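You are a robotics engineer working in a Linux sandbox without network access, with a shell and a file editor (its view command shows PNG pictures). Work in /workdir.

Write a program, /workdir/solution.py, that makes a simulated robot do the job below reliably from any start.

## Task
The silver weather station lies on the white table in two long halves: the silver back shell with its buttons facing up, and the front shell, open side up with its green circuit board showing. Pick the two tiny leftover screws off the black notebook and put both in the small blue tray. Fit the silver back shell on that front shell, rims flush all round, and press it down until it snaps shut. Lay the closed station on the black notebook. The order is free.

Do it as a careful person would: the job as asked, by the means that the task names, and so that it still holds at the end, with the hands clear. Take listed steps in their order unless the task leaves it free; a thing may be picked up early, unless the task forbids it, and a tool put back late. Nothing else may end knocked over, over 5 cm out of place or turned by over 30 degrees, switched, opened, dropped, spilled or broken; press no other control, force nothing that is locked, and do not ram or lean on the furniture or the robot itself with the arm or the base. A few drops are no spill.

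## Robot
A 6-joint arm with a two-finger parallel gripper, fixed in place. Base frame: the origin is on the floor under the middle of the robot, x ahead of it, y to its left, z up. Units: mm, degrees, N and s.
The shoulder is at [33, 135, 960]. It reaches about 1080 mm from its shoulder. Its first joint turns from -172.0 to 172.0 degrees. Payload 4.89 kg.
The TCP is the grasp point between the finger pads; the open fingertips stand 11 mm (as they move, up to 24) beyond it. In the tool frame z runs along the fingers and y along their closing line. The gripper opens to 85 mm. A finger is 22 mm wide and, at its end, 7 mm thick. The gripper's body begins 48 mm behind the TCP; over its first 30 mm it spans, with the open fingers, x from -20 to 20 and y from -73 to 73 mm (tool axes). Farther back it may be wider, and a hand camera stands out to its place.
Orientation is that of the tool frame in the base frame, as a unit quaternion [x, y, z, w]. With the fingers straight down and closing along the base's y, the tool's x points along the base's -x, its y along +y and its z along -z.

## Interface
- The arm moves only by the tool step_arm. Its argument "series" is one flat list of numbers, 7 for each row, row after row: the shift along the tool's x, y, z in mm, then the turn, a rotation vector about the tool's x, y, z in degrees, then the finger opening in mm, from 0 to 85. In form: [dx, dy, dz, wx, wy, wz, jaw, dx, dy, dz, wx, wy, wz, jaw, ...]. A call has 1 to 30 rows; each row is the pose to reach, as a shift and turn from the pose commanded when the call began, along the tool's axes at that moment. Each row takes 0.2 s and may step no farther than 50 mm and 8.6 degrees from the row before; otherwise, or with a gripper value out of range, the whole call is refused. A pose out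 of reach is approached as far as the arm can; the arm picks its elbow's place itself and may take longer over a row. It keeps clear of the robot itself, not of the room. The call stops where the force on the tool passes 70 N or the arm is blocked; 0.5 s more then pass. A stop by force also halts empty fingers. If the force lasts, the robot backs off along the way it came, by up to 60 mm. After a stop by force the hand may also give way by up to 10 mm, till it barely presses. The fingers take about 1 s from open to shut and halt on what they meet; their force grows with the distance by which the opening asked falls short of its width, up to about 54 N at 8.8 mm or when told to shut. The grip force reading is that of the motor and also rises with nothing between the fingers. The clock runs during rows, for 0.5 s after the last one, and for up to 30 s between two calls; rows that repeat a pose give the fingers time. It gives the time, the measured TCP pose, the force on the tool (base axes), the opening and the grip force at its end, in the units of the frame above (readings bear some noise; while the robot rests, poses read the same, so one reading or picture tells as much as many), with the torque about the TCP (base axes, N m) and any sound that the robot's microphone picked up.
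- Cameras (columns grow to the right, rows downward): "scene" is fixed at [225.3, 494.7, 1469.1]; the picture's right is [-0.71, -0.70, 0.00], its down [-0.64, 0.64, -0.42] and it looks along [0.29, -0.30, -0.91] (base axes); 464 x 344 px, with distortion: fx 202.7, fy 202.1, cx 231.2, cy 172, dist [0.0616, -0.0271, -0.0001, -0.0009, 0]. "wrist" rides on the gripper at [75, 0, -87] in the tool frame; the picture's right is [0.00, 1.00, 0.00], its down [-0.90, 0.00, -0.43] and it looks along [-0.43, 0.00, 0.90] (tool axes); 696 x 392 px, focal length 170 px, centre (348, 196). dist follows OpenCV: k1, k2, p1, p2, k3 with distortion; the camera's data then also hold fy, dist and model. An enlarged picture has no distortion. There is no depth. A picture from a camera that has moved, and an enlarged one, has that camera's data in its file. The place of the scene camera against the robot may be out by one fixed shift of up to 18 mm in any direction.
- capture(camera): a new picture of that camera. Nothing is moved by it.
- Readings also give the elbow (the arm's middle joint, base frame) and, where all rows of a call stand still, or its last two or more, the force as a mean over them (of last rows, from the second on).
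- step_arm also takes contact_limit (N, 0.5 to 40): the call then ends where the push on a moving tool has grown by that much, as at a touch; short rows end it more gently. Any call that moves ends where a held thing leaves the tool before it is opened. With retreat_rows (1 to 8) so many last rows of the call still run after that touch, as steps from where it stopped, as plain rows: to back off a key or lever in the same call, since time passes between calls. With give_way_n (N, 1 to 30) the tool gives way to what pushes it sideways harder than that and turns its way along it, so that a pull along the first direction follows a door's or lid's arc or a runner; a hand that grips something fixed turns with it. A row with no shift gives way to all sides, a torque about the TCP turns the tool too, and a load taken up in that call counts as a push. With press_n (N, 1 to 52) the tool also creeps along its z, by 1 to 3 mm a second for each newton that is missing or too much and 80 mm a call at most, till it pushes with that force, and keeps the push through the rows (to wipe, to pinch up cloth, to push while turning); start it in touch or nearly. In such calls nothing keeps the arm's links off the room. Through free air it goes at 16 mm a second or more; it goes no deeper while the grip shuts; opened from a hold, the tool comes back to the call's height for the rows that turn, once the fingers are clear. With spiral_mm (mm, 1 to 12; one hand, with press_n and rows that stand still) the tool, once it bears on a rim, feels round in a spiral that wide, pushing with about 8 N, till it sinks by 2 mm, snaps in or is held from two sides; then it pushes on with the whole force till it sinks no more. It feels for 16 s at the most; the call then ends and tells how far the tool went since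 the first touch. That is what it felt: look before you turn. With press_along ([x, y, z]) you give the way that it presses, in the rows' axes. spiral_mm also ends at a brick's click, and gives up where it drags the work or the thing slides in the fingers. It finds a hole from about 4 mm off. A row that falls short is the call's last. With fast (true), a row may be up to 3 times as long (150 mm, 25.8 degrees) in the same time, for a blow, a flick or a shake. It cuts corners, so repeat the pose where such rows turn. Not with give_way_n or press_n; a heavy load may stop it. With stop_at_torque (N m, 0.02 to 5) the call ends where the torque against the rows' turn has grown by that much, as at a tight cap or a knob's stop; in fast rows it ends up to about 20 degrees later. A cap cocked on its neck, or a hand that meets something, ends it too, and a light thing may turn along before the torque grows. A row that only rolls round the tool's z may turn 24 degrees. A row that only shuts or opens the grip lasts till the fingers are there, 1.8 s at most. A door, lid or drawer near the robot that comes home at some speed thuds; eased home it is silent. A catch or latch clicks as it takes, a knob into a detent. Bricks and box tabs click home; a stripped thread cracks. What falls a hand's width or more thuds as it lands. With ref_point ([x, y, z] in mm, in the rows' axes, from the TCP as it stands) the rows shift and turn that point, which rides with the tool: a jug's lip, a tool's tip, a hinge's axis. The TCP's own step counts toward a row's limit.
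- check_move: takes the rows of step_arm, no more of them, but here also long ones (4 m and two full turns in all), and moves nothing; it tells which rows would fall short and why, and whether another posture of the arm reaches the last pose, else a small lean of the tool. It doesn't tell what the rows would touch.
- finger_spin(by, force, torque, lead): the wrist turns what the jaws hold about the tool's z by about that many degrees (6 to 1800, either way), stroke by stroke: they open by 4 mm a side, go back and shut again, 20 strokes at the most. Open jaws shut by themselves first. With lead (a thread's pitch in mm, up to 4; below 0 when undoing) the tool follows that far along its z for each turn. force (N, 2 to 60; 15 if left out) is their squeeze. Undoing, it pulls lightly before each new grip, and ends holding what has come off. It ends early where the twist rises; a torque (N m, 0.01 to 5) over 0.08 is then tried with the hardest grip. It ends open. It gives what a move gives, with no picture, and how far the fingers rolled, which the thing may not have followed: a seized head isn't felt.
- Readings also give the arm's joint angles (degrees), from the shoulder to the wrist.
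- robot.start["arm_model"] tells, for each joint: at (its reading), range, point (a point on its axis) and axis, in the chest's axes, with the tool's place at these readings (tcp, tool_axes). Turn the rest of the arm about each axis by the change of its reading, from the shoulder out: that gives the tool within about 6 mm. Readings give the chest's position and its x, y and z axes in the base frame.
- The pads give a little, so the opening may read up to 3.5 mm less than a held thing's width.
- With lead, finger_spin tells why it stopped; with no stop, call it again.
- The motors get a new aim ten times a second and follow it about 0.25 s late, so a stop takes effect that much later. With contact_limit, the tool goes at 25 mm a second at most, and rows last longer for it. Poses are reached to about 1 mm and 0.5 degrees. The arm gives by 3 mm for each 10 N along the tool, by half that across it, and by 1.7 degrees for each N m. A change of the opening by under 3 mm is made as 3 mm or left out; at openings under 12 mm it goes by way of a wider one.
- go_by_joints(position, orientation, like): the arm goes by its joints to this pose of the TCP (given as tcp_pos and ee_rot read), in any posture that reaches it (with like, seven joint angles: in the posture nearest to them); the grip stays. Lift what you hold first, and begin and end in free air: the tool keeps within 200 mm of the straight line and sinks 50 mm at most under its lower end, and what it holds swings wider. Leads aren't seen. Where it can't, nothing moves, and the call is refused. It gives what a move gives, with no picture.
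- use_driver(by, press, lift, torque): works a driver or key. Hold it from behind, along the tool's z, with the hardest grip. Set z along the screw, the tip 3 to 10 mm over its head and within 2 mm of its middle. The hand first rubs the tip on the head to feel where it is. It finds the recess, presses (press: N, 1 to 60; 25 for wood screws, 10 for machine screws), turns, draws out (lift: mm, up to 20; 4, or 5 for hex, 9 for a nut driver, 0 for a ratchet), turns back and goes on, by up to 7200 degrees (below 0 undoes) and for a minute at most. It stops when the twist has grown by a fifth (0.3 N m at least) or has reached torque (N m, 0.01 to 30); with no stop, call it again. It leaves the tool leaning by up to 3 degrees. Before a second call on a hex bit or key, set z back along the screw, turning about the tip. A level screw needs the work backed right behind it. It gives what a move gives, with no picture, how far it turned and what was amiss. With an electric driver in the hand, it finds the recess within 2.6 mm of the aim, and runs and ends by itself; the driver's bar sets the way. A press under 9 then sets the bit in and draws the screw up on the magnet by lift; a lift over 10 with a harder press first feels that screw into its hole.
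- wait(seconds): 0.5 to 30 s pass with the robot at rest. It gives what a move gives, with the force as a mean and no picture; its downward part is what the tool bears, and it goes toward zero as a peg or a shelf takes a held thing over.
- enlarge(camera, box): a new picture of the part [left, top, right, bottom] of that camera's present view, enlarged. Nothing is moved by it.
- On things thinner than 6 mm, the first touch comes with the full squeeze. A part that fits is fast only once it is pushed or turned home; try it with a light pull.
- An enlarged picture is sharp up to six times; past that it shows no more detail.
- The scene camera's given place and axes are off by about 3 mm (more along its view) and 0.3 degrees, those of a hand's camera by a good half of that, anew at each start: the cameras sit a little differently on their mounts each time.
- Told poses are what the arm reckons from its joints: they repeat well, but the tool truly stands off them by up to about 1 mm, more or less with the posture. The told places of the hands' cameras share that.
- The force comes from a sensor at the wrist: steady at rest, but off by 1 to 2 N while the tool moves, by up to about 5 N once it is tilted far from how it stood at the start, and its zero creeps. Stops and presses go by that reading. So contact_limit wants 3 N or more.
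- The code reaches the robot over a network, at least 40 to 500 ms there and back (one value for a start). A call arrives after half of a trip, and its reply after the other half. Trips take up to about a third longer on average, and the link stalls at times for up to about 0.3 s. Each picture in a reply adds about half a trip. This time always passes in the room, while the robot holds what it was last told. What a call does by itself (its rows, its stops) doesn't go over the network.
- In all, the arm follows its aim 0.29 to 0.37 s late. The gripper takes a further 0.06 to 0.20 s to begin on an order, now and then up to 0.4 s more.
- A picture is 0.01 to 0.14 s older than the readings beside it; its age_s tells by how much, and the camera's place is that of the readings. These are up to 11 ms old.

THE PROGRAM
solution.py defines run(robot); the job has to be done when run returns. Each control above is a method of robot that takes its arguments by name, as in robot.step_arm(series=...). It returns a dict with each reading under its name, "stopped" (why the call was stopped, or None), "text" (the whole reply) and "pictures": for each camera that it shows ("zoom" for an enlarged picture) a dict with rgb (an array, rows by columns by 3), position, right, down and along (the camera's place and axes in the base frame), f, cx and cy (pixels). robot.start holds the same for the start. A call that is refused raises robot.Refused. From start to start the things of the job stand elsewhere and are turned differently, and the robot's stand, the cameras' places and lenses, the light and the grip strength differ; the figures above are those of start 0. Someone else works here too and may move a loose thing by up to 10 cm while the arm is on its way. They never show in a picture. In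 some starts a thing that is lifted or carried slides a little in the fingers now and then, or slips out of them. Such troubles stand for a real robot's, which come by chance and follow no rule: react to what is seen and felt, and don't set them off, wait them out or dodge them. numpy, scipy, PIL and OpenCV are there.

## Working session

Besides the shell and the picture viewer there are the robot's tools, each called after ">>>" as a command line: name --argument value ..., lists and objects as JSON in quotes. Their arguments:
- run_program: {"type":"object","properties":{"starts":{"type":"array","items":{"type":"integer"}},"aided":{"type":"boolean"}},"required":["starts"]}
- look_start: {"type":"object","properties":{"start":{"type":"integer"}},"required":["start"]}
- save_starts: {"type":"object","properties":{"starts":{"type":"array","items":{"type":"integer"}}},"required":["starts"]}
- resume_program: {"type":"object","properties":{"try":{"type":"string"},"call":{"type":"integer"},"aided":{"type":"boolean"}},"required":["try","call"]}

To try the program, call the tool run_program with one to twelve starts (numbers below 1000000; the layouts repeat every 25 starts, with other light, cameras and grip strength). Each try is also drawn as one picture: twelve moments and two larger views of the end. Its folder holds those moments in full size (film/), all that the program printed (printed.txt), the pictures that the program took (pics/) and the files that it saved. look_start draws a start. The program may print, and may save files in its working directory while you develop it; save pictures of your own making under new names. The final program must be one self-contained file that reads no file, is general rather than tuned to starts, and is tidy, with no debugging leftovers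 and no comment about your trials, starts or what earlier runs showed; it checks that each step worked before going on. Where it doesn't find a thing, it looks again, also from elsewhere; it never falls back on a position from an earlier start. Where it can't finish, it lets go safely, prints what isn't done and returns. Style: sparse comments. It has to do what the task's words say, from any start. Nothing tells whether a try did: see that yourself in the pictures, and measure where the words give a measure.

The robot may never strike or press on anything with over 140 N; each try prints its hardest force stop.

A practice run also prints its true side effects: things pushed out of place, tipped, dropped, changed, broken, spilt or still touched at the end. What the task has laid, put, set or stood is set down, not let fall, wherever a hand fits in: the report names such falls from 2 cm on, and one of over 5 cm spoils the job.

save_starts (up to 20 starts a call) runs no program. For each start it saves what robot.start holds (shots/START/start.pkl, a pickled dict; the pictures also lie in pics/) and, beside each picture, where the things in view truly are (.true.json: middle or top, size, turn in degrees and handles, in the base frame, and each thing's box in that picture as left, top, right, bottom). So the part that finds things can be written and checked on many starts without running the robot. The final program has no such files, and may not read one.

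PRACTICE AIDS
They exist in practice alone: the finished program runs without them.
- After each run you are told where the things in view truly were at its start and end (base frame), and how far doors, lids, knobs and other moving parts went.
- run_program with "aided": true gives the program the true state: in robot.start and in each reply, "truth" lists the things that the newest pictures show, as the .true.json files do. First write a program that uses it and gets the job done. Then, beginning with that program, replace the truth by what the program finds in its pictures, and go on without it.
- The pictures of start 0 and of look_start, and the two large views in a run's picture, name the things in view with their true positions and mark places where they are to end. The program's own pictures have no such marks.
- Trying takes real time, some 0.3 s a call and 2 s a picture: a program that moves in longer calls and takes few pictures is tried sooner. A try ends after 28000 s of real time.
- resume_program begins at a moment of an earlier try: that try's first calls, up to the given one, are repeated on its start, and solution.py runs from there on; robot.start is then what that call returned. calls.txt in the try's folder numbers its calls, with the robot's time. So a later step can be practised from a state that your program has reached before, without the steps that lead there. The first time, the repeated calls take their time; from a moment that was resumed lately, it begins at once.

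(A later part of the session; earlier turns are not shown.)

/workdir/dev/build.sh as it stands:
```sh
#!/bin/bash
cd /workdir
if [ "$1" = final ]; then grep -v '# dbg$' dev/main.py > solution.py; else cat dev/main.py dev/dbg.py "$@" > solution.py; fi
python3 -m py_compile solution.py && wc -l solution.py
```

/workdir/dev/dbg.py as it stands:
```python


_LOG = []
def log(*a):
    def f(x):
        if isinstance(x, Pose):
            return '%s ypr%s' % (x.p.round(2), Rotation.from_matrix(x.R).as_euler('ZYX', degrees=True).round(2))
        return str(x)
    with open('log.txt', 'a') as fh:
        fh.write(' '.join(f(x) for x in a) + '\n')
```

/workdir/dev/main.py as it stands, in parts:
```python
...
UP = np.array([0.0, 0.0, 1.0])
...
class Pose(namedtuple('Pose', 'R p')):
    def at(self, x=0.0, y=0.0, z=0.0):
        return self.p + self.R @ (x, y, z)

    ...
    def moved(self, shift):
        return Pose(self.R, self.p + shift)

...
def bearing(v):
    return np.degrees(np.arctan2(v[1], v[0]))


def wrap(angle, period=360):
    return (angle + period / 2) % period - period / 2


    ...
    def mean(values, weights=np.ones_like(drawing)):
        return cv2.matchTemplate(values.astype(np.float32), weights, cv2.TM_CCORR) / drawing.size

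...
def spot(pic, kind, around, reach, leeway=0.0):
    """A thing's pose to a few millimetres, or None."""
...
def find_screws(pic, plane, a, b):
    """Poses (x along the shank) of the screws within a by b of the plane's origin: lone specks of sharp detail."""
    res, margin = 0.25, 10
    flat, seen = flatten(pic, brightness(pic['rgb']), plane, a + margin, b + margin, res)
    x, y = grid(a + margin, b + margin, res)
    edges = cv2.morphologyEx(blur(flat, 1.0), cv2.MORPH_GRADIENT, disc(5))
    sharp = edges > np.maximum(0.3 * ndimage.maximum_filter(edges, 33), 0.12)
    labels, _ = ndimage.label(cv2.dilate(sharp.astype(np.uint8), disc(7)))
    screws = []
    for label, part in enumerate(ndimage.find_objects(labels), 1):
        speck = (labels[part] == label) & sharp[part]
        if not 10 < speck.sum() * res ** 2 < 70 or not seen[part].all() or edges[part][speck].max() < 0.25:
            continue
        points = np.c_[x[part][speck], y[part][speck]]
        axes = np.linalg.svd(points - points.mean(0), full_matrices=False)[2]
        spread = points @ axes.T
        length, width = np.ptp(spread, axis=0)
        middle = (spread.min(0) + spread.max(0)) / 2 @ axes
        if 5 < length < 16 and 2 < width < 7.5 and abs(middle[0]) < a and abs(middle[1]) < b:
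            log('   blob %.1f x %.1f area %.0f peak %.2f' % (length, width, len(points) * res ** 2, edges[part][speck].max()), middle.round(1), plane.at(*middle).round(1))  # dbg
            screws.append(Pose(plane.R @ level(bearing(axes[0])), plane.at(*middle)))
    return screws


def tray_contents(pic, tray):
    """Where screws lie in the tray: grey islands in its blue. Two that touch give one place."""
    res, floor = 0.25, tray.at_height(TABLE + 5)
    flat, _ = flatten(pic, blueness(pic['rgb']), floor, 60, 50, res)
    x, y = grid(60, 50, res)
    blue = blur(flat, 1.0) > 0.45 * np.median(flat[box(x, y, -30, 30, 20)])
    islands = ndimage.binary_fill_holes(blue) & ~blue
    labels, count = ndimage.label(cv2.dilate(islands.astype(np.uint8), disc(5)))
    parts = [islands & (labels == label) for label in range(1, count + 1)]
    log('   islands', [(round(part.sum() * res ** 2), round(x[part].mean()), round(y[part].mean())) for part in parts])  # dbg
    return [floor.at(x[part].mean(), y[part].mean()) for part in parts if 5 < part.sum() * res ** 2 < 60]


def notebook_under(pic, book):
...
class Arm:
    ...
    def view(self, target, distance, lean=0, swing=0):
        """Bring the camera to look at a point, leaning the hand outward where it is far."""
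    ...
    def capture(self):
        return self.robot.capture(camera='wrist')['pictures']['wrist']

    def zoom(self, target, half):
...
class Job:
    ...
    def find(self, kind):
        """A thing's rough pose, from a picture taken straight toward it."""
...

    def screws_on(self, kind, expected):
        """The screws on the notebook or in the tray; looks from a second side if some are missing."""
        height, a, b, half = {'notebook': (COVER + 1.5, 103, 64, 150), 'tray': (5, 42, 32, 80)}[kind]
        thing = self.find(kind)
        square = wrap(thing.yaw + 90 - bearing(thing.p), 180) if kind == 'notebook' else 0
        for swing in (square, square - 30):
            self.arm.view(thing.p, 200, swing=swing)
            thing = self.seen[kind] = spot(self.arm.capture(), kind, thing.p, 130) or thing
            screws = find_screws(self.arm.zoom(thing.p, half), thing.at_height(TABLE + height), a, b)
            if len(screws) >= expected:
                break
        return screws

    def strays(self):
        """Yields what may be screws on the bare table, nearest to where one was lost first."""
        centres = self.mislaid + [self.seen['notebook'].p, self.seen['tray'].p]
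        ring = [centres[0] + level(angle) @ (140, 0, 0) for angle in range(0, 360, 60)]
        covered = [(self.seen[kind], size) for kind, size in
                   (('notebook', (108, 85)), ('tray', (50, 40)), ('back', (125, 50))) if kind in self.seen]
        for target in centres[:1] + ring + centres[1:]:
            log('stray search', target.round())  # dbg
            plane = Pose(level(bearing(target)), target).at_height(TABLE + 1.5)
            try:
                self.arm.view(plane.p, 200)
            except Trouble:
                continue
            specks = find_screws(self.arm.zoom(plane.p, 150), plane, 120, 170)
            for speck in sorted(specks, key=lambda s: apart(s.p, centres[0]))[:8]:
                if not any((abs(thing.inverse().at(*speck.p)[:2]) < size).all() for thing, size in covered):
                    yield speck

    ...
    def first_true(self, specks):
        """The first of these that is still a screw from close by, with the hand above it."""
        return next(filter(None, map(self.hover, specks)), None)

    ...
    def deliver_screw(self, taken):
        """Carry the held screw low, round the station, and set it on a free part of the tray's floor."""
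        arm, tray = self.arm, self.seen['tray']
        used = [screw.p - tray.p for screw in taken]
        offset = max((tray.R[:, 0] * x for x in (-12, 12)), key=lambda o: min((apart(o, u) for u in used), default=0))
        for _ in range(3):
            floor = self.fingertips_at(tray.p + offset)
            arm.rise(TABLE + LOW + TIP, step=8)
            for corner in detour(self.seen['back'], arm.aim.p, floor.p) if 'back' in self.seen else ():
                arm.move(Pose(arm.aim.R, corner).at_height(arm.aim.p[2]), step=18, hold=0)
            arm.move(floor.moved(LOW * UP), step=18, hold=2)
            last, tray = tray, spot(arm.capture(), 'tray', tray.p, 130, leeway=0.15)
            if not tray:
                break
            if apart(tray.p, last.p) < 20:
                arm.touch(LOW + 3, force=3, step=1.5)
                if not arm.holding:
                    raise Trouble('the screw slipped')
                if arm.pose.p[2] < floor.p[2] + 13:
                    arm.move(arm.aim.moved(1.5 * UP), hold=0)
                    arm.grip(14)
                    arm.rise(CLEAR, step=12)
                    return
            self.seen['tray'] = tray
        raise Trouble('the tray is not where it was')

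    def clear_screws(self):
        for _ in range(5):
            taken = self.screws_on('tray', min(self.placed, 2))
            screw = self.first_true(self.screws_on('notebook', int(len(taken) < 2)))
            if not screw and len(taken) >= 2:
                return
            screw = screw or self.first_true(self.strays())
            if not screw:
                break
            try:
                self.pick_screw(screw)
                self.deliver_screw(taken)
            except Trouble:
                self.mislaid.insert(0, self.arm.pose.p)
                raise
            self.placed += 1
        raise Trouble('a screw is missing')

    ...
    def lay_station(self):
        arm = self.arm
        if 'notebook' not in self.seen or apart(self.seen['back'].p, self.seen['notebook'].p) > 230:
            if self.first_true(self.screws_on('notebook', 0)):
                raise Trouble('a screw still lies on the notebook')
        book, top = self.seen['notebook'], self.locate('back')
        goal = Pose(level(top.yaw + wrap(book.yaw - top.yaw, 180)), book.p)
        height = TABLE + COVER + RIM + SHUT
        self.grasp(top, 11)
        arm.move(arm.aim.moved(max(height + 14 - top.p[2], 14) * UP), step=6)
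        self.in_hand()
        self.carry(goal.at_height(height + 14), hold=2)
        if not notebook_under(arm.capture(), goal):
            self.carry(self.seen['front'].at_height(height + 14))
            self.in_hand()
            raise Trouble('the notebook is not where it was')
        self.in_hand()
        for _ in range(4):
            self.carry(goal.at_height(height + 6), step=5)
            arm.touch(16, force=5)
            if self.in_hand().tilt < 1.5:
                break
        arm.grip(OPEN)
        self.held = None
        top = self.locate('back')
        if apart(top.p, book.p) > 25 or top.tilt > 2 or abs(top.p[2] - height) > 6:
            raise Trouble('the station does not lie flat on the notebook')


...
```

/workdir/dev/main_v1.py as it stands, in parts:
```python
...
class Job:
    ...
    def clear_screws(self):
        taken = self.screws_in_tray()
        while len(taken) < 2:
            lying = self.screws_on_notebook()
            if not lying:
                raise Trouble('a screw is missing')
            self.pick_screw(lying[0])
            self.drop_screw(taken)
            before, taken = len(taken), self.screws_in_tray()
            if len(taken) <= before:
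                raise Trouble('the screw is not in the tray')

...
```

```bash
cd /workdir && python3 - <<'EOF'
s=open('dev/main.py').read()
def rep(a,b,n=1):
    global s
    assert s.count(a)==n,(a,s.count(a))
    s=s.replace(a,b)
def between(a,b,new):
    global s
    i=s.index(a); j=s.index(b,i)
    s=s[:i]+new+s[j:]
rep('''grey islands in its blue. Two that touch give one place."""''','''grey islands in its blue; one of double size counts twice."""''')
rep('''    return [floor.at(x[part].mean(), y[part].mean()) for part in parts if 5 < part.sum() * res ** 2 < 60]
''','''    return [floor.at(x[part].mean(), y[part].mean())
            for part in parts for least in (5, 25) if least < part.sum() * res ** 2 < 60]
''')
rep("edges[part][speck].max() < 0.25:","edges[part][speck].max() < 0.3:")
between("    def screws_on(self, kind, expected):","    def strays(self):",'''    def close_views(self, kind, half):
        """Yields enlarged pictures of the notebook or the tray, with its pose, each from another side."""
        thing = self.find(kind)
        square = wrap(thing.yaw + 90 - bearing(thing.p), 180) if kind == 'notebook' else 0
        for swing in (square, square - 30):
            self.arm.view(thing.p, 200, swing=swing)
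            thing = self.seen[kind] = spot(self.arm.capture(), kind, thing.p, 130) or thing
            yield self.arm.zoom(thing.p, half), thing

    def screws_in_tray(self):
        for pic, tray in self.close_views('tray', 90):
            places = tray_contents(pic, tray)
            if len(places) >= min(self.placed, 2):
                break
        return places

    def screw_on_notebook(self, expected):
        for pic, book in self.close_views('notebook', 150):
            screw = self.first_true(find_screws(pic, book.moved(1.5 * UP), 103, 64))
            if screw or not expected:
                break
        return screw

''')
rep("used = [screw.p - tray.p for screw in taken]","used = [place - tray.p for place in taken]")
rep('''            taken = self.screws_on('tray', min(self.placed, 2))
            screw = self.first_true(self.screws_on('notebook', int(len(taken) < 2)))
            if not screw and len(taken) >= 2:
                return
''','''            taken = self.screws_in_tray()
            both = len(taken) >= 2 or (len(taken) == 1 and self.placed >= 2)
            screw = self.screw_on_notebook(expected=not both)
            if both and not screw:
                return
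''')
rep("if self.first_true(self.screws_on('notebook', 0)):","if self.screw_on_notebook(expected=False):")
open('dev/main.py','w').write(s)
EOF
dev/build.sh
cat > dev/sum.sh <<'EOF'
#!/bin/bash
cd /workdir
for d in runs/$1*; do echo "== $d $(grep -c STEP $d/log.txt) steps, seatings $(grep -c "contact_limit': 5" $d/log.txt), $(grep -h snap $d/log.txt | grep -o "press_n': [0-9]*"), islands $(grep islands $d/log.txt | tail -1 | cut -c11-)"; grep -hE 'MISS|left the tool|70 N|blocked|SHORT|thud|stray' $d/log.txt | cut -c1-130; cat $d/printed.txt | cut -c1-160 | tail -8; done
EOF
```

```text
814 solution.py
```

>>> run_program --starts '[10,11,12,13,14,15,16,17]'

```text
start 10: the program ran to its end; ended at 198 s after 173 calls; force stops 0; side effects: none; picture: runs/023_start10/film.png
truly, at the start (base frame, mm): screw tray middle [623.0, 720.0, 770.0], turned 91.0 degrees; silver weather station middle [530.0, 531.0, 767.0], turned -45.0 degrees; notebook middle [714.0, 318.0, 766.0], turned 45.0 degrees; silver station back shell middle [318.0, 743.0, 770.0], turned -45.0 degrees
truly, at the end (base frame, mm): screw tray middle [622.0, 719.0, 769.0], turned 92.0 degrees; silver weather station middle [716.0, 319.0, 780.0], turned -45.0 degrees; notebook middle [714.0, 318.0, 766.0], turned 45.0 degrees; silver station back shell middle [716.0, 319.0, 794.0], turned -45.0 degrees; silver station hour button middle [744.0, 283.0, 802.0], slid to -0.0 (shut 0.0, open 1.0); silver station unit button middle [752.0, 291.0, 802.0], slid to -0.0 (shut 0.0, open 1.0); silver station alarm button middle [735.0, 274.0, 802.0], slid to -0.0 (shut 0.0, open 1.0); silver station channel button middle [760.0, 300.0, 802.0], slid to -0.0 (shut 0.0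, open 1.0); silver station battery cover middle [665.0, 369.0, 804.0], turned -45.0 degrees; stand cord middle [829.0, 536.0, 765.0]; charger second slot spring middle [930.0, 510.0, 783.0], slid to -0.0 (shut 0.0, open 2.0); charger start button middle [996.0, 452.0, 788.0], slid to -0.0 (shut 0.0, open 1.0); charger first slot spring middle [947.0, 530.0, 783.0], slid to -0.0 (shut 0.0, open 2.0); battery charger middle [979.0, 485.0, 773.0], turned -41.0 degrees; stand adapter plug middle [1155.0, 232.0, 890.0], turned -135.0 degrees
truly, parts that move: silver station alarm button slides from 0 (shut) to 1 (open) mm: -0 at the start, -0 to -0 on the way, -0 at the end; silver station hour button slides from 0 (shut) to 1 (open) mm: -0 at the start, -0 to -0 on the way, -0 at the end; silver station unit button slides from 0 (shut) to 1 (open) mm: -0 at the start, -0 to -0 on the way, -0 at the end; silver station talk button slides from 0 (shut) to 1 (open) mm: -0 at the start, -0 to -0 on the way, -0 at the end; sensor send button slides from 0 (shut) to 1 (open) mm: -0 at the start, -0 to -0 on the way, -0 at the end; tester button slides from 0 (shut) to 1 (open) mm: -0 at the start, -0 to -0 on the way, -0 at the end; silver station channel button slides from 0 (shut) to 1 (open) mm: -0 at the start, -0 to -0 on the way, -0 at the end; charger start button slides from 0 (shut) to 1 (open) mm: -0 at the start, -0 to -0 on the way, -0 at the end

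start 11: the program ran to its end; ended at 247 s after 196 calls; force stops 0; side effects: none; picture: runs/023_start11/film.png
truly, at the start (base frame, mm): screw tray middle [542.0, 757.0, 768.0], turned -40.0 degrees; silver weather station middle [566.0, 566.0, 767.0], turned -45.0 degrees; notebook middle [750.0, 354.0, 766.0], turned 45.0 degrees
truly, at the end (base frame, mm): screw tray middle [542.0, 758.0, 768.0], turned -40.0 degrees; silver weather station middle [749.0, 351.0, 780.0], turned -45.0 degrees; notebook middle [751.0, 353.0, 766.0], turned 45.0 degrees; silver station back shell middle [749.0, 351.0, 794.0], turned -45.0 degrees; silver station hour button middle [777.0, 315.0, 802.0], slid to -0.0 (shut 0.0, open 1.0); silver station unit button middle [785.0, 324.0, 802.0], slid to -0.0 (shut 0.0, open 1.0); silver station alarm button middle [768.0, 307.0, 802.0], slid to -0.0 (shut 0.0, open 1.0); silver station channel button middle [794.0, 332.0, 802.0], slid to -0.0 (shut 0.0, open 1.0); silver station battery cover middle [699.0, 402.0, 804.0], turned -45.0 degrees; stand cord middle [865.0, 571.0, 765.0]; charger second slot spring middle [965.0, 545.0, 783.0], slid to -0.0 (shut 0.0, open 2.0); charger start button middle [1031.0, 487.0, 788.0], slid to -0.0 (shut 0.0, open 1.0); charger first slot spring middle [983.0, 565.0, 783.0], slid to -0.0 (shut 0.0, open 2.0); battery charger middle [1015.0, 520.0, 773.0], turned -41.0 degrees
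truly, parts that move: silver station talk button slides from 0 (shut) to 1 (open) mm: -0 at the start, -0 to -0 on the way, -0 at the end; silver station hour button slides from 0 (shut) to 1 (open) mm: -0 at the start, -0 to -0 on the way, -0 at the end; silver station unit button slides from 0 (shut) to 1 (open) mm: -0 at the start, -0 to -0 on the way, -0 at the end; silver station alarm button slides from 0 (shut) to 1 (open) mm: -0 at the start, -0 to -0 on the way, -0 at the end; silver station channel button slides from 0 (shut) to 1 (open) mm: -0 at the start, -0 to -0 on the way, -0 at the end; charger start button slides from 0 (shut) to 1 (open) mm: -0 at the start, -0 to -0 on the way, -0 at the end; charger first slot spring slides from 0 (shut) to 2 (open) mm: -0 at the start, -0 to -0 on the way, -0 at the end; sensor channel switch slides from 0 (shut) to 16 (open) mm: 0 at the start, 0 to 0 on the way, 0 at the end

start 12: the program ran to its end; ended at 244 s after 175 calls; force stops 0; side effects: none; picture: runs/023_start12/film.png
truly, at the start (base frame, mm): screw tray middle [822.0, 599.0, 768.0], turned -122.0 degrees; silver weather station middle [495.0, 566.0, 767.0], turned -45.0 degrees; notebook middle [679.0, 354.0, 766.0], turned 45.0 degrees; silver station back shell middle [283.0, 778.0, 770.0], turned -45.0 degrees; silver station battery cover middle [232.0, 829.0, 779.0], turned -45.0 degrees
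truly, at the end (base frame, mm): case screw middle [816.0, 594.0, 766.0], turned 89.0 degrees; screw tray middle [822.0, 599.0, 768.0], turned -122.0 degrees; silver weather station middle [680.0, 356.0, 780.0], turned -45.0 degrees; notebook middle [679.0, 354.0, 766.0], turned 45.0 degrees; silver station back shell middle [680.0, 356.0, 794.0], turned -45.0 degrees; silver station hour button middle [708.0, 320.0, 802.0], slid to -0.0 (shut 0.0, open 1.0); silver station unit button middle [716.0, 329.0, 802.0], slid to -0.0 (shut 0.0, open 1.0); silver station alarm button middle [699.0, 312.0, 802.0], slid to -0.0 (shut 0.0, open 1.0); silver station channel button middle [725.0, 337.0, 802.0], slid to -0.0 (shut 0.0, open 1.0); silver station battery cover middle [630.0, 407.0, 804.0], turned -45.0 degrees; stand cord middle [794.0, 572.0, 765.0]; charger second slot spring middle [894.0, 545.0, 783.0], slid to -0.0 (shut 0.0, open 2.0); charger start button middle [960.0, 487.0, 788.0], slid to -0.0 (shut 0.0, open 1.0); charger first slot spring middle [912.0, 566.0, 783.0], slid to -0.0 (shut 0.0, open 2.0); battery charger middle [944.0, 520.0, 773.0], turned -41.0 degrees; stand adapter plug middle [1119.0, 267.0, 890.0], turned -135.0 degrees
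truly, parts that move: silver station talk button slides from 0 (shut) to 1 (open) mm: -0 at the start, -0 to -0 on the way, -0 at the end; tester button slides from 0 (shut) to 1 (open) mm: -0 at the start, -0 to -0 on the way, -0 at the end; silver station unit button slides from 0 (shut) to 1 (open) mm: -0 at the start, -0 to -0 on the way, -0 at the end; silver station hour button slides from 0 (shut) to 1 (open) mm: -0 at the start, -0 to -0 on the way, -0 at the end; silver station channel button slides from 0 (shut) to 1 (open) mm: -0 at the start, -0 to -0 on the way, -0 at the end; silver station alarm button slides from 0 (shut) to 1 (open) mm: -0 at the start, -0 to -0 on the way, -0 at the end; charger start button slides from 0 (shut) to 1 (open) mm: -0 at the start, -0 to -0 on the way, -0 at the end; grey station talk button slides from 0 (shut) to 1 (open) mm: -0 at the start, -0 to -0 on the way, -0 at the end

start 13: the program ran to its end; ended at 343 s after 198 calls; force stops 0; side effects: none; picture: runs/023_start13/film.png
truly, at the start (base frame, mm): screw tray middle [478.0, 685.0, 768.0], turned -38.0 degrees; silver weather station middle [495.0, 495.0, 767.0], turned -45.0 degrees; notebook middle [679.0, 283.0, 766.0], turned 45.0 degrees; stand cord middle [794.0, 501.0, 765.0]; silver station alarm button middle [302.0, 663.0, 778.0], slid to -0.0 (shut 0.0, open 1.0); silver station hour button middle [310.0, 671.0, 778.0], slid to -0.0 (shut 0.0, open 1.0); silver station unit button middle [319.0, 680.0, 778.0], slid to -0.0 (shut 0.0, open 1.0); silver station channel button middle [327.0, 688.0, 777.0], slid to -0.0 (shut 0.0, open 1.0)
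truly, at the end (base frame, mm): screw tray middle [478.0, 685.0, 768.0], turned -38.0 degrees; silver weather station middle [678.0, 280.0, 780.0], turned -46.0 degrees; notebook middle [679.0, 283.0, 766.0], turned 45.0 degrees; silver station back shell middle [678.0, 280.0, 794.0], turned -46.0 degrees; silver station unit button middle [714.0, 252.0, 802.0], slid to -0.0 (shut 0.0, open 1.0); silver station hour button middle [705.0, 244.0, 802.0], slid to -0.0 (shut 0.0, open 1.0); silver station channel button middle [722.0, 261.0, 802.0], slid to -0.0 (shut 0.0, open 1.0); silver station alarm button middle [696.0, 235.0, 802.0], slid to -0.0 (shut 0.0, open 1.0); silver station battery cover middle [628.0, 331.0, 804.0], turned -46.0 degrees; stand cord middle [794.0, 501.0, 765.0]; charger second slot spring middle [894.0, 474.0, 783.0], slid to -0.0 (shut 0.0, open 2.0); charger start button middle [960.0, 417.0, 788.0], slid to -0.0 (shut 0.0, open 1.0); charger first slot spring middle [912.0, 495.0, 783.0], slid to -0.0 (shut 0.0, open 2.0); battery charger middle [944.0, 449.0, 773.0], turned -41.0 degrees
truly, parts that move: silver station alarm button slides from 0 (shut) to 1 (open) mm: -0 at the start, -0 to -0 on the way, -0 at the end; silver station hour button slides from 0 (shut) to 1 (open) mm: -0 at the start, -0 to -0 on the way, -0 at the end; silver station unit button slides from 0 (shut) to 1 (open) mm: -0 at the start, -0 to -0 on the way, -0 at the end; silver station channel button slides from 0 (shut) to 1 (open) mm: -0 at the start, -0 to -0 on the way, -0 at the end; silver station talk button slides from 0 (shut) to 1 (open) mm: -0 at the start, -0 to -0 on the way, -0 at the end; tester button slides from 0 (shut) to 1 (open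) mm: -0 at the start, -0 to -0 on the way, -0 at the end; sensor channel switch slides from 0 (shut) to 16 (open) mm: 0 at the start, 0 to 0 on the way, 0 at the end; charger start button slides from 0 (shut) to 1 (open) mm: -0 at the start, -0 to -0 on the way, -0 at the end

start 14: the program ran to its end; ended at 222 s after 165 calls; force stops 0; side effects: none; picture: runs/023_start14/film.png
truly, at the start (base frame, mm): screw tray middle [529.0, 721.0, 768.0], turned 134.0 degrees; silver weather station middle [530.0, 531.0, 767.0], turned -45.0 degrees; notebook middle [714.0, 318.0, 766.0], turned 45.0 degrees
truly, at the end (base frame, mm): screw tray middle [529.0, 722.0, 768.0], turned 134.0 degrees; notebook middle [714.0, 318.0, 766.0], turned 45.0 degrees; silver station back shell middle [716.0, 316.0, 794.0], turned -45.0 degrees; silver station hour button middle [743.0, 279.0, 802.0], slid to -0.0 (shut 0.0, open 1.0); silver station unit button middle [752.0, 288.0, 802.0], slid to -0.0 (shut 0.0, open 1.0); silver station alarm button middle [735.0, 271.0, 802.0], slid to -0.0 (shut 0.0, open 1.0); silver station channel button middle [760.0, 296.0, 802.0], slid to -0.0 (shut 0.0, open 1.0); silver station battery cover middle [665.0, 366.0, 804.0], turned -45.0 degrees; stand cord middle [829.0, 536.0, 765.0]; charger second slot spring middle [930.0, 510.0, 783.0], slid to -0.0 (shut 0.0, open 2.0); charger start button middle [996.0, 452.0, 788.0], slid to -0.0 (shut 0.0, open 1.0); charger first slot spring middle [947.0, 530.0, 783.0], slid to -0.0 (shut 0.0, open 2.0); battery charger middle [979.0, 485.0, 773.0], turned -41.0 degrees; stand adapter plug middle [1155.0, 232.0, 890.0], turned -135.0 degrees
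truly, parts that move: silver station alarm button slides from 0 (shut) to 1 (open) mm: -0 at the start, -0 to -0 on the way, -0 at the end; silver station hour button slides from 0 (shut) to 1 (open) mm: -0 at the start, -0 to -0 on the way, -0 at the end; silver station unit button slides from 0 (shut) to 1 (open) mm: -0 at the start, -0 to -0 on the way, -0 at the end; silver station channel button slides from 0 (shut) to 1 (open) mm: -0 at the start, -0 to -0 on the way, -0 at the end; silver station talk button slides from 0 (shut) to 1 (open) mm: -0 at the start, -0 to -0 on the way, -0 at the end; tester button slides from 0 (shut) to 1 (open) mm: -0 at the start, -0 to -0 on the way, -0 at the end; battery tester slot spring slides from 0 (shut) to 2 (open) mm: -0 at the start, -0 to -0 on the way, -0 at the end; charger first slot spring slides from 0 (shut) to 2 (open) mm: -0 at the start, -0 to -0 on the way, -0 at the end

start 15: the program ran to its end; ended at 567 s after 386 calls; force stops 1, the hardest at 70 N; side effects: none; picture: runs/023_start15/film.png
truly, at the start (base frame, mm): screw tray middle [730.0, 553.0, 768.0], turned -86.0 degrees; silver weather station middle [530.0, 531.0, 767.0], turned -45.0 degrees; notebook middle [714.0, 318.0, 766.0], turned 45.0 degrees
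truly, at the end (base frame, mm): case screw middle [736.0, 543.0, 766.0], turned -1.0 degrees; screw tray middle [730.0, 553.0, 768.0], turned -86.0 degrees; silver weather station middle [715.0, 317.0, 781.0], turned -45.0 degrees; notebook middle [715.0, 318.0, 766.0], turned 45.0 degrees; silver station back shell middle [715.0, 317.0, 796.0], turned -45.0 degrees; silver station hour button middle [743.0, 281.0, 803.0], slid to -0.0 (shut 0.0, open 1.0); silver station unit button middle [752.0, 290.0, 803.0], slid to -0.0 (shut 0.0, open 1.0); silver station alarm button middle [735.0, 273.0, 803.0], slid to -0.0 (shut 0.0, open 1.0); silver station channel button middle [760.0, 298.0, 803.0], slid to -0.0 (shut 0.0, open 1.0); silver station battery cover middle [665.0, 368.0, 806.0], turned -45.0 degrees; stand cord middle [829.0, 536.0, 765.0]; charger second slot spring middle [930.0, 510.0, 783.0], slid to -0.0 (shut 0.0, open 2.0); charger start button middle [996.0, 452.0, 788.0], slid to -0.0 (shut 0.0, open 1.0); charger first slot spring middle [947.0, 530.0, 783.0], slid to -0.0 (shut 0.0, open 2.0); battery charger middle [979.0, 485.0, 773.0], turned -41.0 degrees; stand adapter plug middle [1155.0, 232.0, 890.0], turned -135.0 degrees
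truly, parts that move: grey station talk button slides from 0 (shut) to 1 (open) mm: -0 at the start, -0 to -0 on the way, -0 at the end; silver station talk button slides from 0 (shut) to 1 (open) mm: -0 at the start, -0 to -0 on the way, -0 at the end; silver station hour button slides from 0 (shut) to 1 (open) mm: -0 at the start, -0 to -0 on the way, -0 at the end; silver station unit button slides from 0 (shut) to 1 (open) mm: -0 at the start, -0 to -0 on the way, -0 at the end; silver station alarm button slides from 0 (shut) to 1 (open) mm: -0 at the start, -0 to -0 on the way, -0 at the end; silver station channel button slides from 0 (shut) to 1 (open) mm: -0 at the start, -0 to -0 on the way, -0 at the end; charger start button slides from 0 (shut) to 1 (open) mm: -0 at the start, -0 to -0 on the way, -0 at the end; charger second slot spring slides from 0 (shut) to 2 (open) mm: -0 at the start, -0 to -0 on the way, -0 at the end
clear_screws: the screw slipped
clear_screws: the fingers missed the screw
clear_screws: a screw is missing
clear_screws: a screw is missing
clear_screws: a screw is missing
lay_station: the station does not lie flat on the notebook
lay_station: the station does not lie flat on the notebook
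Not done: putting both screws in the tray

start 16: the program ran to its end; ended at 256 s after 170 calls; force stops 0; side effects: none; picture: runs/023_start16/film.png
truly, at the start (base frame, mm): screw tray middle [691.0, 549.0, 768.0], turned -126.0 degrees; silver weather station middle [530.0, 460.0, 767.0], turned -45.0 degrees; notebook middle [714.0, 247.0, 766.0], turned 45.0 degrees; silver station back shell middle [318.0, 672.0, 770.0], turned -45.0 degrees
truly, at the end (base frame, mm): screw tray middle [691.0, 549.0, 768.0], turned -126.0 degrees; silver weather station middle [715.0, 248.0, 780.0], turned -45.0 degrees; notebook middle [715.0, 247.0, 766.0], turned 45.0 degrees; silver station back shell middle [715.0, 248.0, 794.0], turned -45.0 degrees; silver station hour button middle [742.0, 212.0, 802.0], slid to -0.0 (shut 0.0, open 1.0); silver station unit button middle [750.0, 220.0, 802.0], slid to -0.0 (shut 0.0, open 1.0); silver station alarm button middle [733.0, 203.0, 802.0], slid to -0.0 (shut 0.0, open 1.0); silver station channel button middle [759.0, 228.0, 802.0], slid to -0.0 (shut 0.0, open 1.0); silver station battery cover middle [664.0, 299.0, 804.0], turned -45.0 degrees; stand cord middle [829.0, 465.0, 765.0]; charger second slot spring middle [930.0, 439.0, 783.0], slid to -0.0 (shut 0.0, open 2.0); charger start button middle [996.0, 381.0, 788.0], slid to -0.0 (shut 0.0, open 1.0); charger first slot spring middle [948.0, 459.0, 783.0], slid to -0.0 (shut 0.0, open 2.0); battery charger middle [979.0, 414.0, 773.0], turned -41.0 degrees; stand adapter plug middle [1155.0, 160.0, 890.0], turned -135.0 degrees
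truly, parts that move: silver station alarm button slides from 0 (shut) to 1 (open) mm: -0 at the start, -0 to -0 on the way, -0 at the end; silver station hour button slides from 0 (shut) to 1 (open) mm: -0 at the start, -0 to -0 on the way, -0 at the end; silver station unit button slides from 0 (shut) to 1 (open) mm: -0 at the start, -0 to -0 on the way, -0 at the end; silver station talk button slides from 0 (shut) to 1 (open) mm: -0 at the start, -0 to -0 on the way, -0 at the end; tester button slides from 0 (shut) to 1 (open) mm: -0 at the start, -0 to -0 on the way, -0 at the end; silver station channel button slides from 0 (shut) to 1 (open) mm: -0 at the start, -0 to -0 on the way, -0 at the end; charger second slot spring slides from 0 (shut) to 2 (open) mm: -0 at the start, -0 to -0 on the way, -0 at the end; charger start button slides from 0 (shut) to 1 (open) mm: -0 at the start, -0 to -0 on the way, -0 at the end

start 17: the program ran to its end; ended at 348 s after 382 calls; force stops 0; side effects: none; picture: runs/023_start17/film.png
truly, at the start (base frame, mm): screw tray middle [811.0, 433.0, 768.0], turned -147.0 degrees; silver weather station middle [566.0, 495.0, 767.0], turned -45.0 degrees; notebook middle [750.0, 283.0, 766.0], turned 45.0 degrees; silver station back shell middle [354.0, 707.0, 770.0], turned -45.0 degrees; silver station battery cover middle [303.0, 758.0, 779.0], turned -45.0 degrees
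truly, at the end (base frame, mm): screw tray middle [811.0, 433.0, 768.0], turned -147.0 degrees; silver weather station middle [750.0, 283.0, 780.0], turned -45.0 degrees; notebook middle [750.0, 283.0, 766.0], turned 45.0 degrees; silver station back shell middle [750.0, 283.0, 794.0], turned -45.0 degrees; silver station unit button middle [786.0, 255.0, 802.0], slid to -0.0 (shut 0.0, open 1.0); silver station hour button middle [778.0, 247.0, 802.0], slid to -0.0 (shut 0.0, open 1.0); silver station channel button middle [795.0, 264.0, 802.0], slid to -0.0 (shut 0.0, open 1.0); silver station alarm button middle [769.0, 238.0, 802.0], slid to -0.0 (shut 0.0, open 1.0); silver station battery cover middle [699.0, 333.0, 804.0], turned -45.0 degrees; stand cord middle [865.0, 501.0, 765.0]; charger second slot spring middle [965.0, 474.0, 783.0], slid to -0.0 (shut 0.0, open 2.0); charger start button middle [1031.0, 416.0, 788.0], slid to -0.0 (shut 0.0, open 1.0); charger first slot spring middle [983.0, 494.0, 783.0], slid to -0.0 (shut 0.0, open 2.0); battery charger middle [1015.0, 449.0, 773.0], turned -41.0 degrees; stand adapter plug middle [1190.0, 196.0, 890.0], turned -135.0 degrees
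truly, parts that move: tester button slides from 0 (shut) to 1 (open) mm: -0 at the start, -0 to -0 on the way, -0 at the end; silver station channel button slides from 0 (shut) to 1 (open) mm: -0 at the start, -0 to -0 on the way, -0 at the end; silver station unit button slides from 0 (shut) to 1 (open) mm: -0 at the start, -0 to -0 on the way, -0 at the end; silver station hour button slides from 0 (shut) to 1 (open) mm: -0 at the start, -0 to -0 on the way, -0 at the end; silver station alarm button slides from 0 (shut) to 1 (open) mm: -0 at the start, -0 to -0 on the way, -0 at the end; silver station talk button slides from 0 (shut) to 1 (open) mm: -0 at the start, -0 to -0 on the way, -0 at the end; charger start button slides from 0 (shut) to 1 (open) mm: -0 at the start, -0 to -0 on the way, -0 at the end; grey station talk button slides from 0 (shut) to 1 (open) mm: -0 at the start, -0 to -0 on the way, -0 at the end
clear_screws: stopped in row 7: the held thing left the tool; the commanded pose is now the measured one
clear_screws: a screw is missing
clear_screws: a screw is missing
clear_screws: a screw is missing
clear_screws: a screw is missing
Not done: putting both screws in the tray
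```

```bash
cd /workdir && dev/sum.sh 023
```

```text
== runs/023_start10 3 steps, seatings 2, press_n': 38, islands  [(11, -6, 0), (11, 19, 0)]
== runs/023_start11 3 steps, seatings 3, press_n': 45, islands  [(13, 9, -7), (13, -16, -4)]
     > 164.2 [702.3, 354.1, 800.1] [-0.5, -0.2, 1.3] 2.0 0.1 {} stopped in row 4: the held thing left the tool; the commanded pose
MISS
== runs/023_start12 3 steps, seatings 2, press_n': 30, islands  [(12, 15, -3), (12, -9, 4), (2, 35, 27)]
== runs/023_start13 3 steps, seatings 2, press_n': 30, islands  [(5, 39, -25), (11, 12, -1), (10, -10, 2), (1, 39, 28)]
     > 198.0 [629.0, 281.4, 799.8] [0.1, 0.6, 1.7] 2.1 0.1 {} stopped in row 4: the held thing left the tool; the commanded pose i
MISS
     > 215.4 [633.6, 281.1, 799.6] [-0.8, -0.7, 3.8] 2.1 0.1 {} stopped in row 1: the held thing left the tool; the commanded pose
MISS
     > 226.4 [633.9, 281.2, 799.8] [-0.7, 0.3, 2.9] 0.0 34.4 {} stopped in row 2: the held thing left the tool; the commanded pose
MISS
== runs/023_start14 3 steps, seatings 2, press_n': 30, islands  [(13, -17, -1), (14, 12, 2), (0, -40, 30)]
== runs/023_start15 9 steps, seatings 4, press_n': 45, islands  [(8, -12, -4)]
     > 139.9 [757.5, 311.1, 799.5] [-1.2, -0.2, 5.5] 0.0 11.9 {} stopped in row 4: the held thing left the tool; the commanded pos
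     > 141.3 [757.3, 311.0, 804.8] [-0.3, 0.2, -0.2] 2.0 0.2 {} stopped in row 4: the held thing left the tool; the commanded pose
MISS
     > 167.1 [730.8, 542.8, 822.4] [-0.3, 0.2, -0.2] 2.0 0.1 {} stopped in row 3: the held thing left the tool; the commanded pose
     > 200.8 [666.3, 319.5, 799.6] [-0.5, 1.4, 4.3] 0.0 43.9 {} stopped in row 2: the force on the tool passed its limit at 70 N (
     > 202.4 [665.5, 318.7, 803.9] [-0.6, 0.5, 0.1] 2.0 0.1 {} stopped in row 4: the held thing left the tool; the commanded pose 
MISS
MISS
MISS
MISS
MISS
stray search [671. 326. 818.]
stray search [811. 326. 818.]
stray search [741. 447. 818.]
stray search [601. 447. 818.]
stray search [531. 326. 818.]
stray search [601. 205. 818.]
stray search [741. 205. 818.]
stray search [731. 543. 791.]
stray search [716. 319. 773.]
stray search [730. 555. 770.]
stray search [671. 326. 818.]
stray search [811. 326. 818.]
stray search [741. 447. 818.]
stray search [601. 447. 818.]
stray search [531. 326. 818.]
stray search [601. 205. 818.]
stray search [741. 205. 818.]
stray search [731. 543. 791.]
stray search [716. 319. 773.]
stray search [730. 555. 770.]
stray search [671. 326. 818.]
stray search [811. 326. 818.]
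stray search [741. 447. 818.]
stray search [601. 447. 818.]
stray search [531. 326. 818.]
stray search [601. 205. 818.]
stray search [741. 205. 818.]
stray search [731. 543. 791.]
stray search [717. 320. 773.]
stray search [730. 555. 770.]
clear_screws: the screw slipped
clear_screws: the fingers missed the screw
clear_screws: a screw is missing
clear_screws: a screw is missing
clear_screws: a screw is missing
lay_station: the station does not lie flat on the notebook
lay_station: the station does not lie flat on the notebook
Not done: putting both screws in the tray
== runs/023_start16 3 steps, seatings 2, press_n': 30, islands  [(11, 15, -2), (10, -8, 3)]
MISS
     > 176.2 [672.4, 246.9, 796.5] [-0.2, -0.7, -0.2] 3.2 14.3 {} stopped in row 4: the held thing left the tool; the commanded po
== runs/023_start17 7 steps, seatings 2, press_n': 38, islands  [(16, -12, 1)]
     > 113.2 [800.1, 391.1, 809.2] [0.6, -0.1, 0.2] 1.9 0.0 {} stopped in row 7: the held thing left the tool; the commanded pose 
stray search [800. 391. 809.]
stray search [940. 391. 809.]
stray search [870. 512. 809.]
stray search [730. 512. 809.]
stray search [660. 391. 809.]
stray search [730. 270. 809.]
stray search [870. 270. 809.]
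stray search [750. 284. 773.]
stray search [813. 433. 770.]
stray search [800. 391. 809.]
stray search [940. 391. 809.]
stray search [870. 512. 809.]
stray search [730. 512. 809.]
stray search [660. 391. 809.]
stray search [730. 270. 809.]
stray search [870. 270. 809.]
stray search [750. 284. 773.]
stray search [812. 434. 770.]
stray search [800. 391. 809.]
stray search [940. 391. 809.]
stray search [870. 512. 809.]
stray search [730. 512. 809.]
stray search [660. 391. 809.]
stray search [730. 270. 809.]
stray search [870. 270. 809.]
stray search [750. 284. 773.]
stray search [813. 433. 770.]
stray search [800. 391. 809.]
stray search [940. 391. 809.]
stray search [870. 512. 809.]
stray search [730. 512. 809.]
stray search [660. 391. 809.]
stray search [730. 270. 809.]
stray search [870. 270. 809.]
stray search [750. 283. 773.]
stray search [812. 434. 770.]
clear_screws: stopped in row 7: the held thing left the tool; the commanded pose is now the measured one
clear_screws: a screw is missing
clear_screws: a screw is missing
clear_screws: a screw is missing
clear_screws: a screw is missing
Not done: putting both screws in the tray
```

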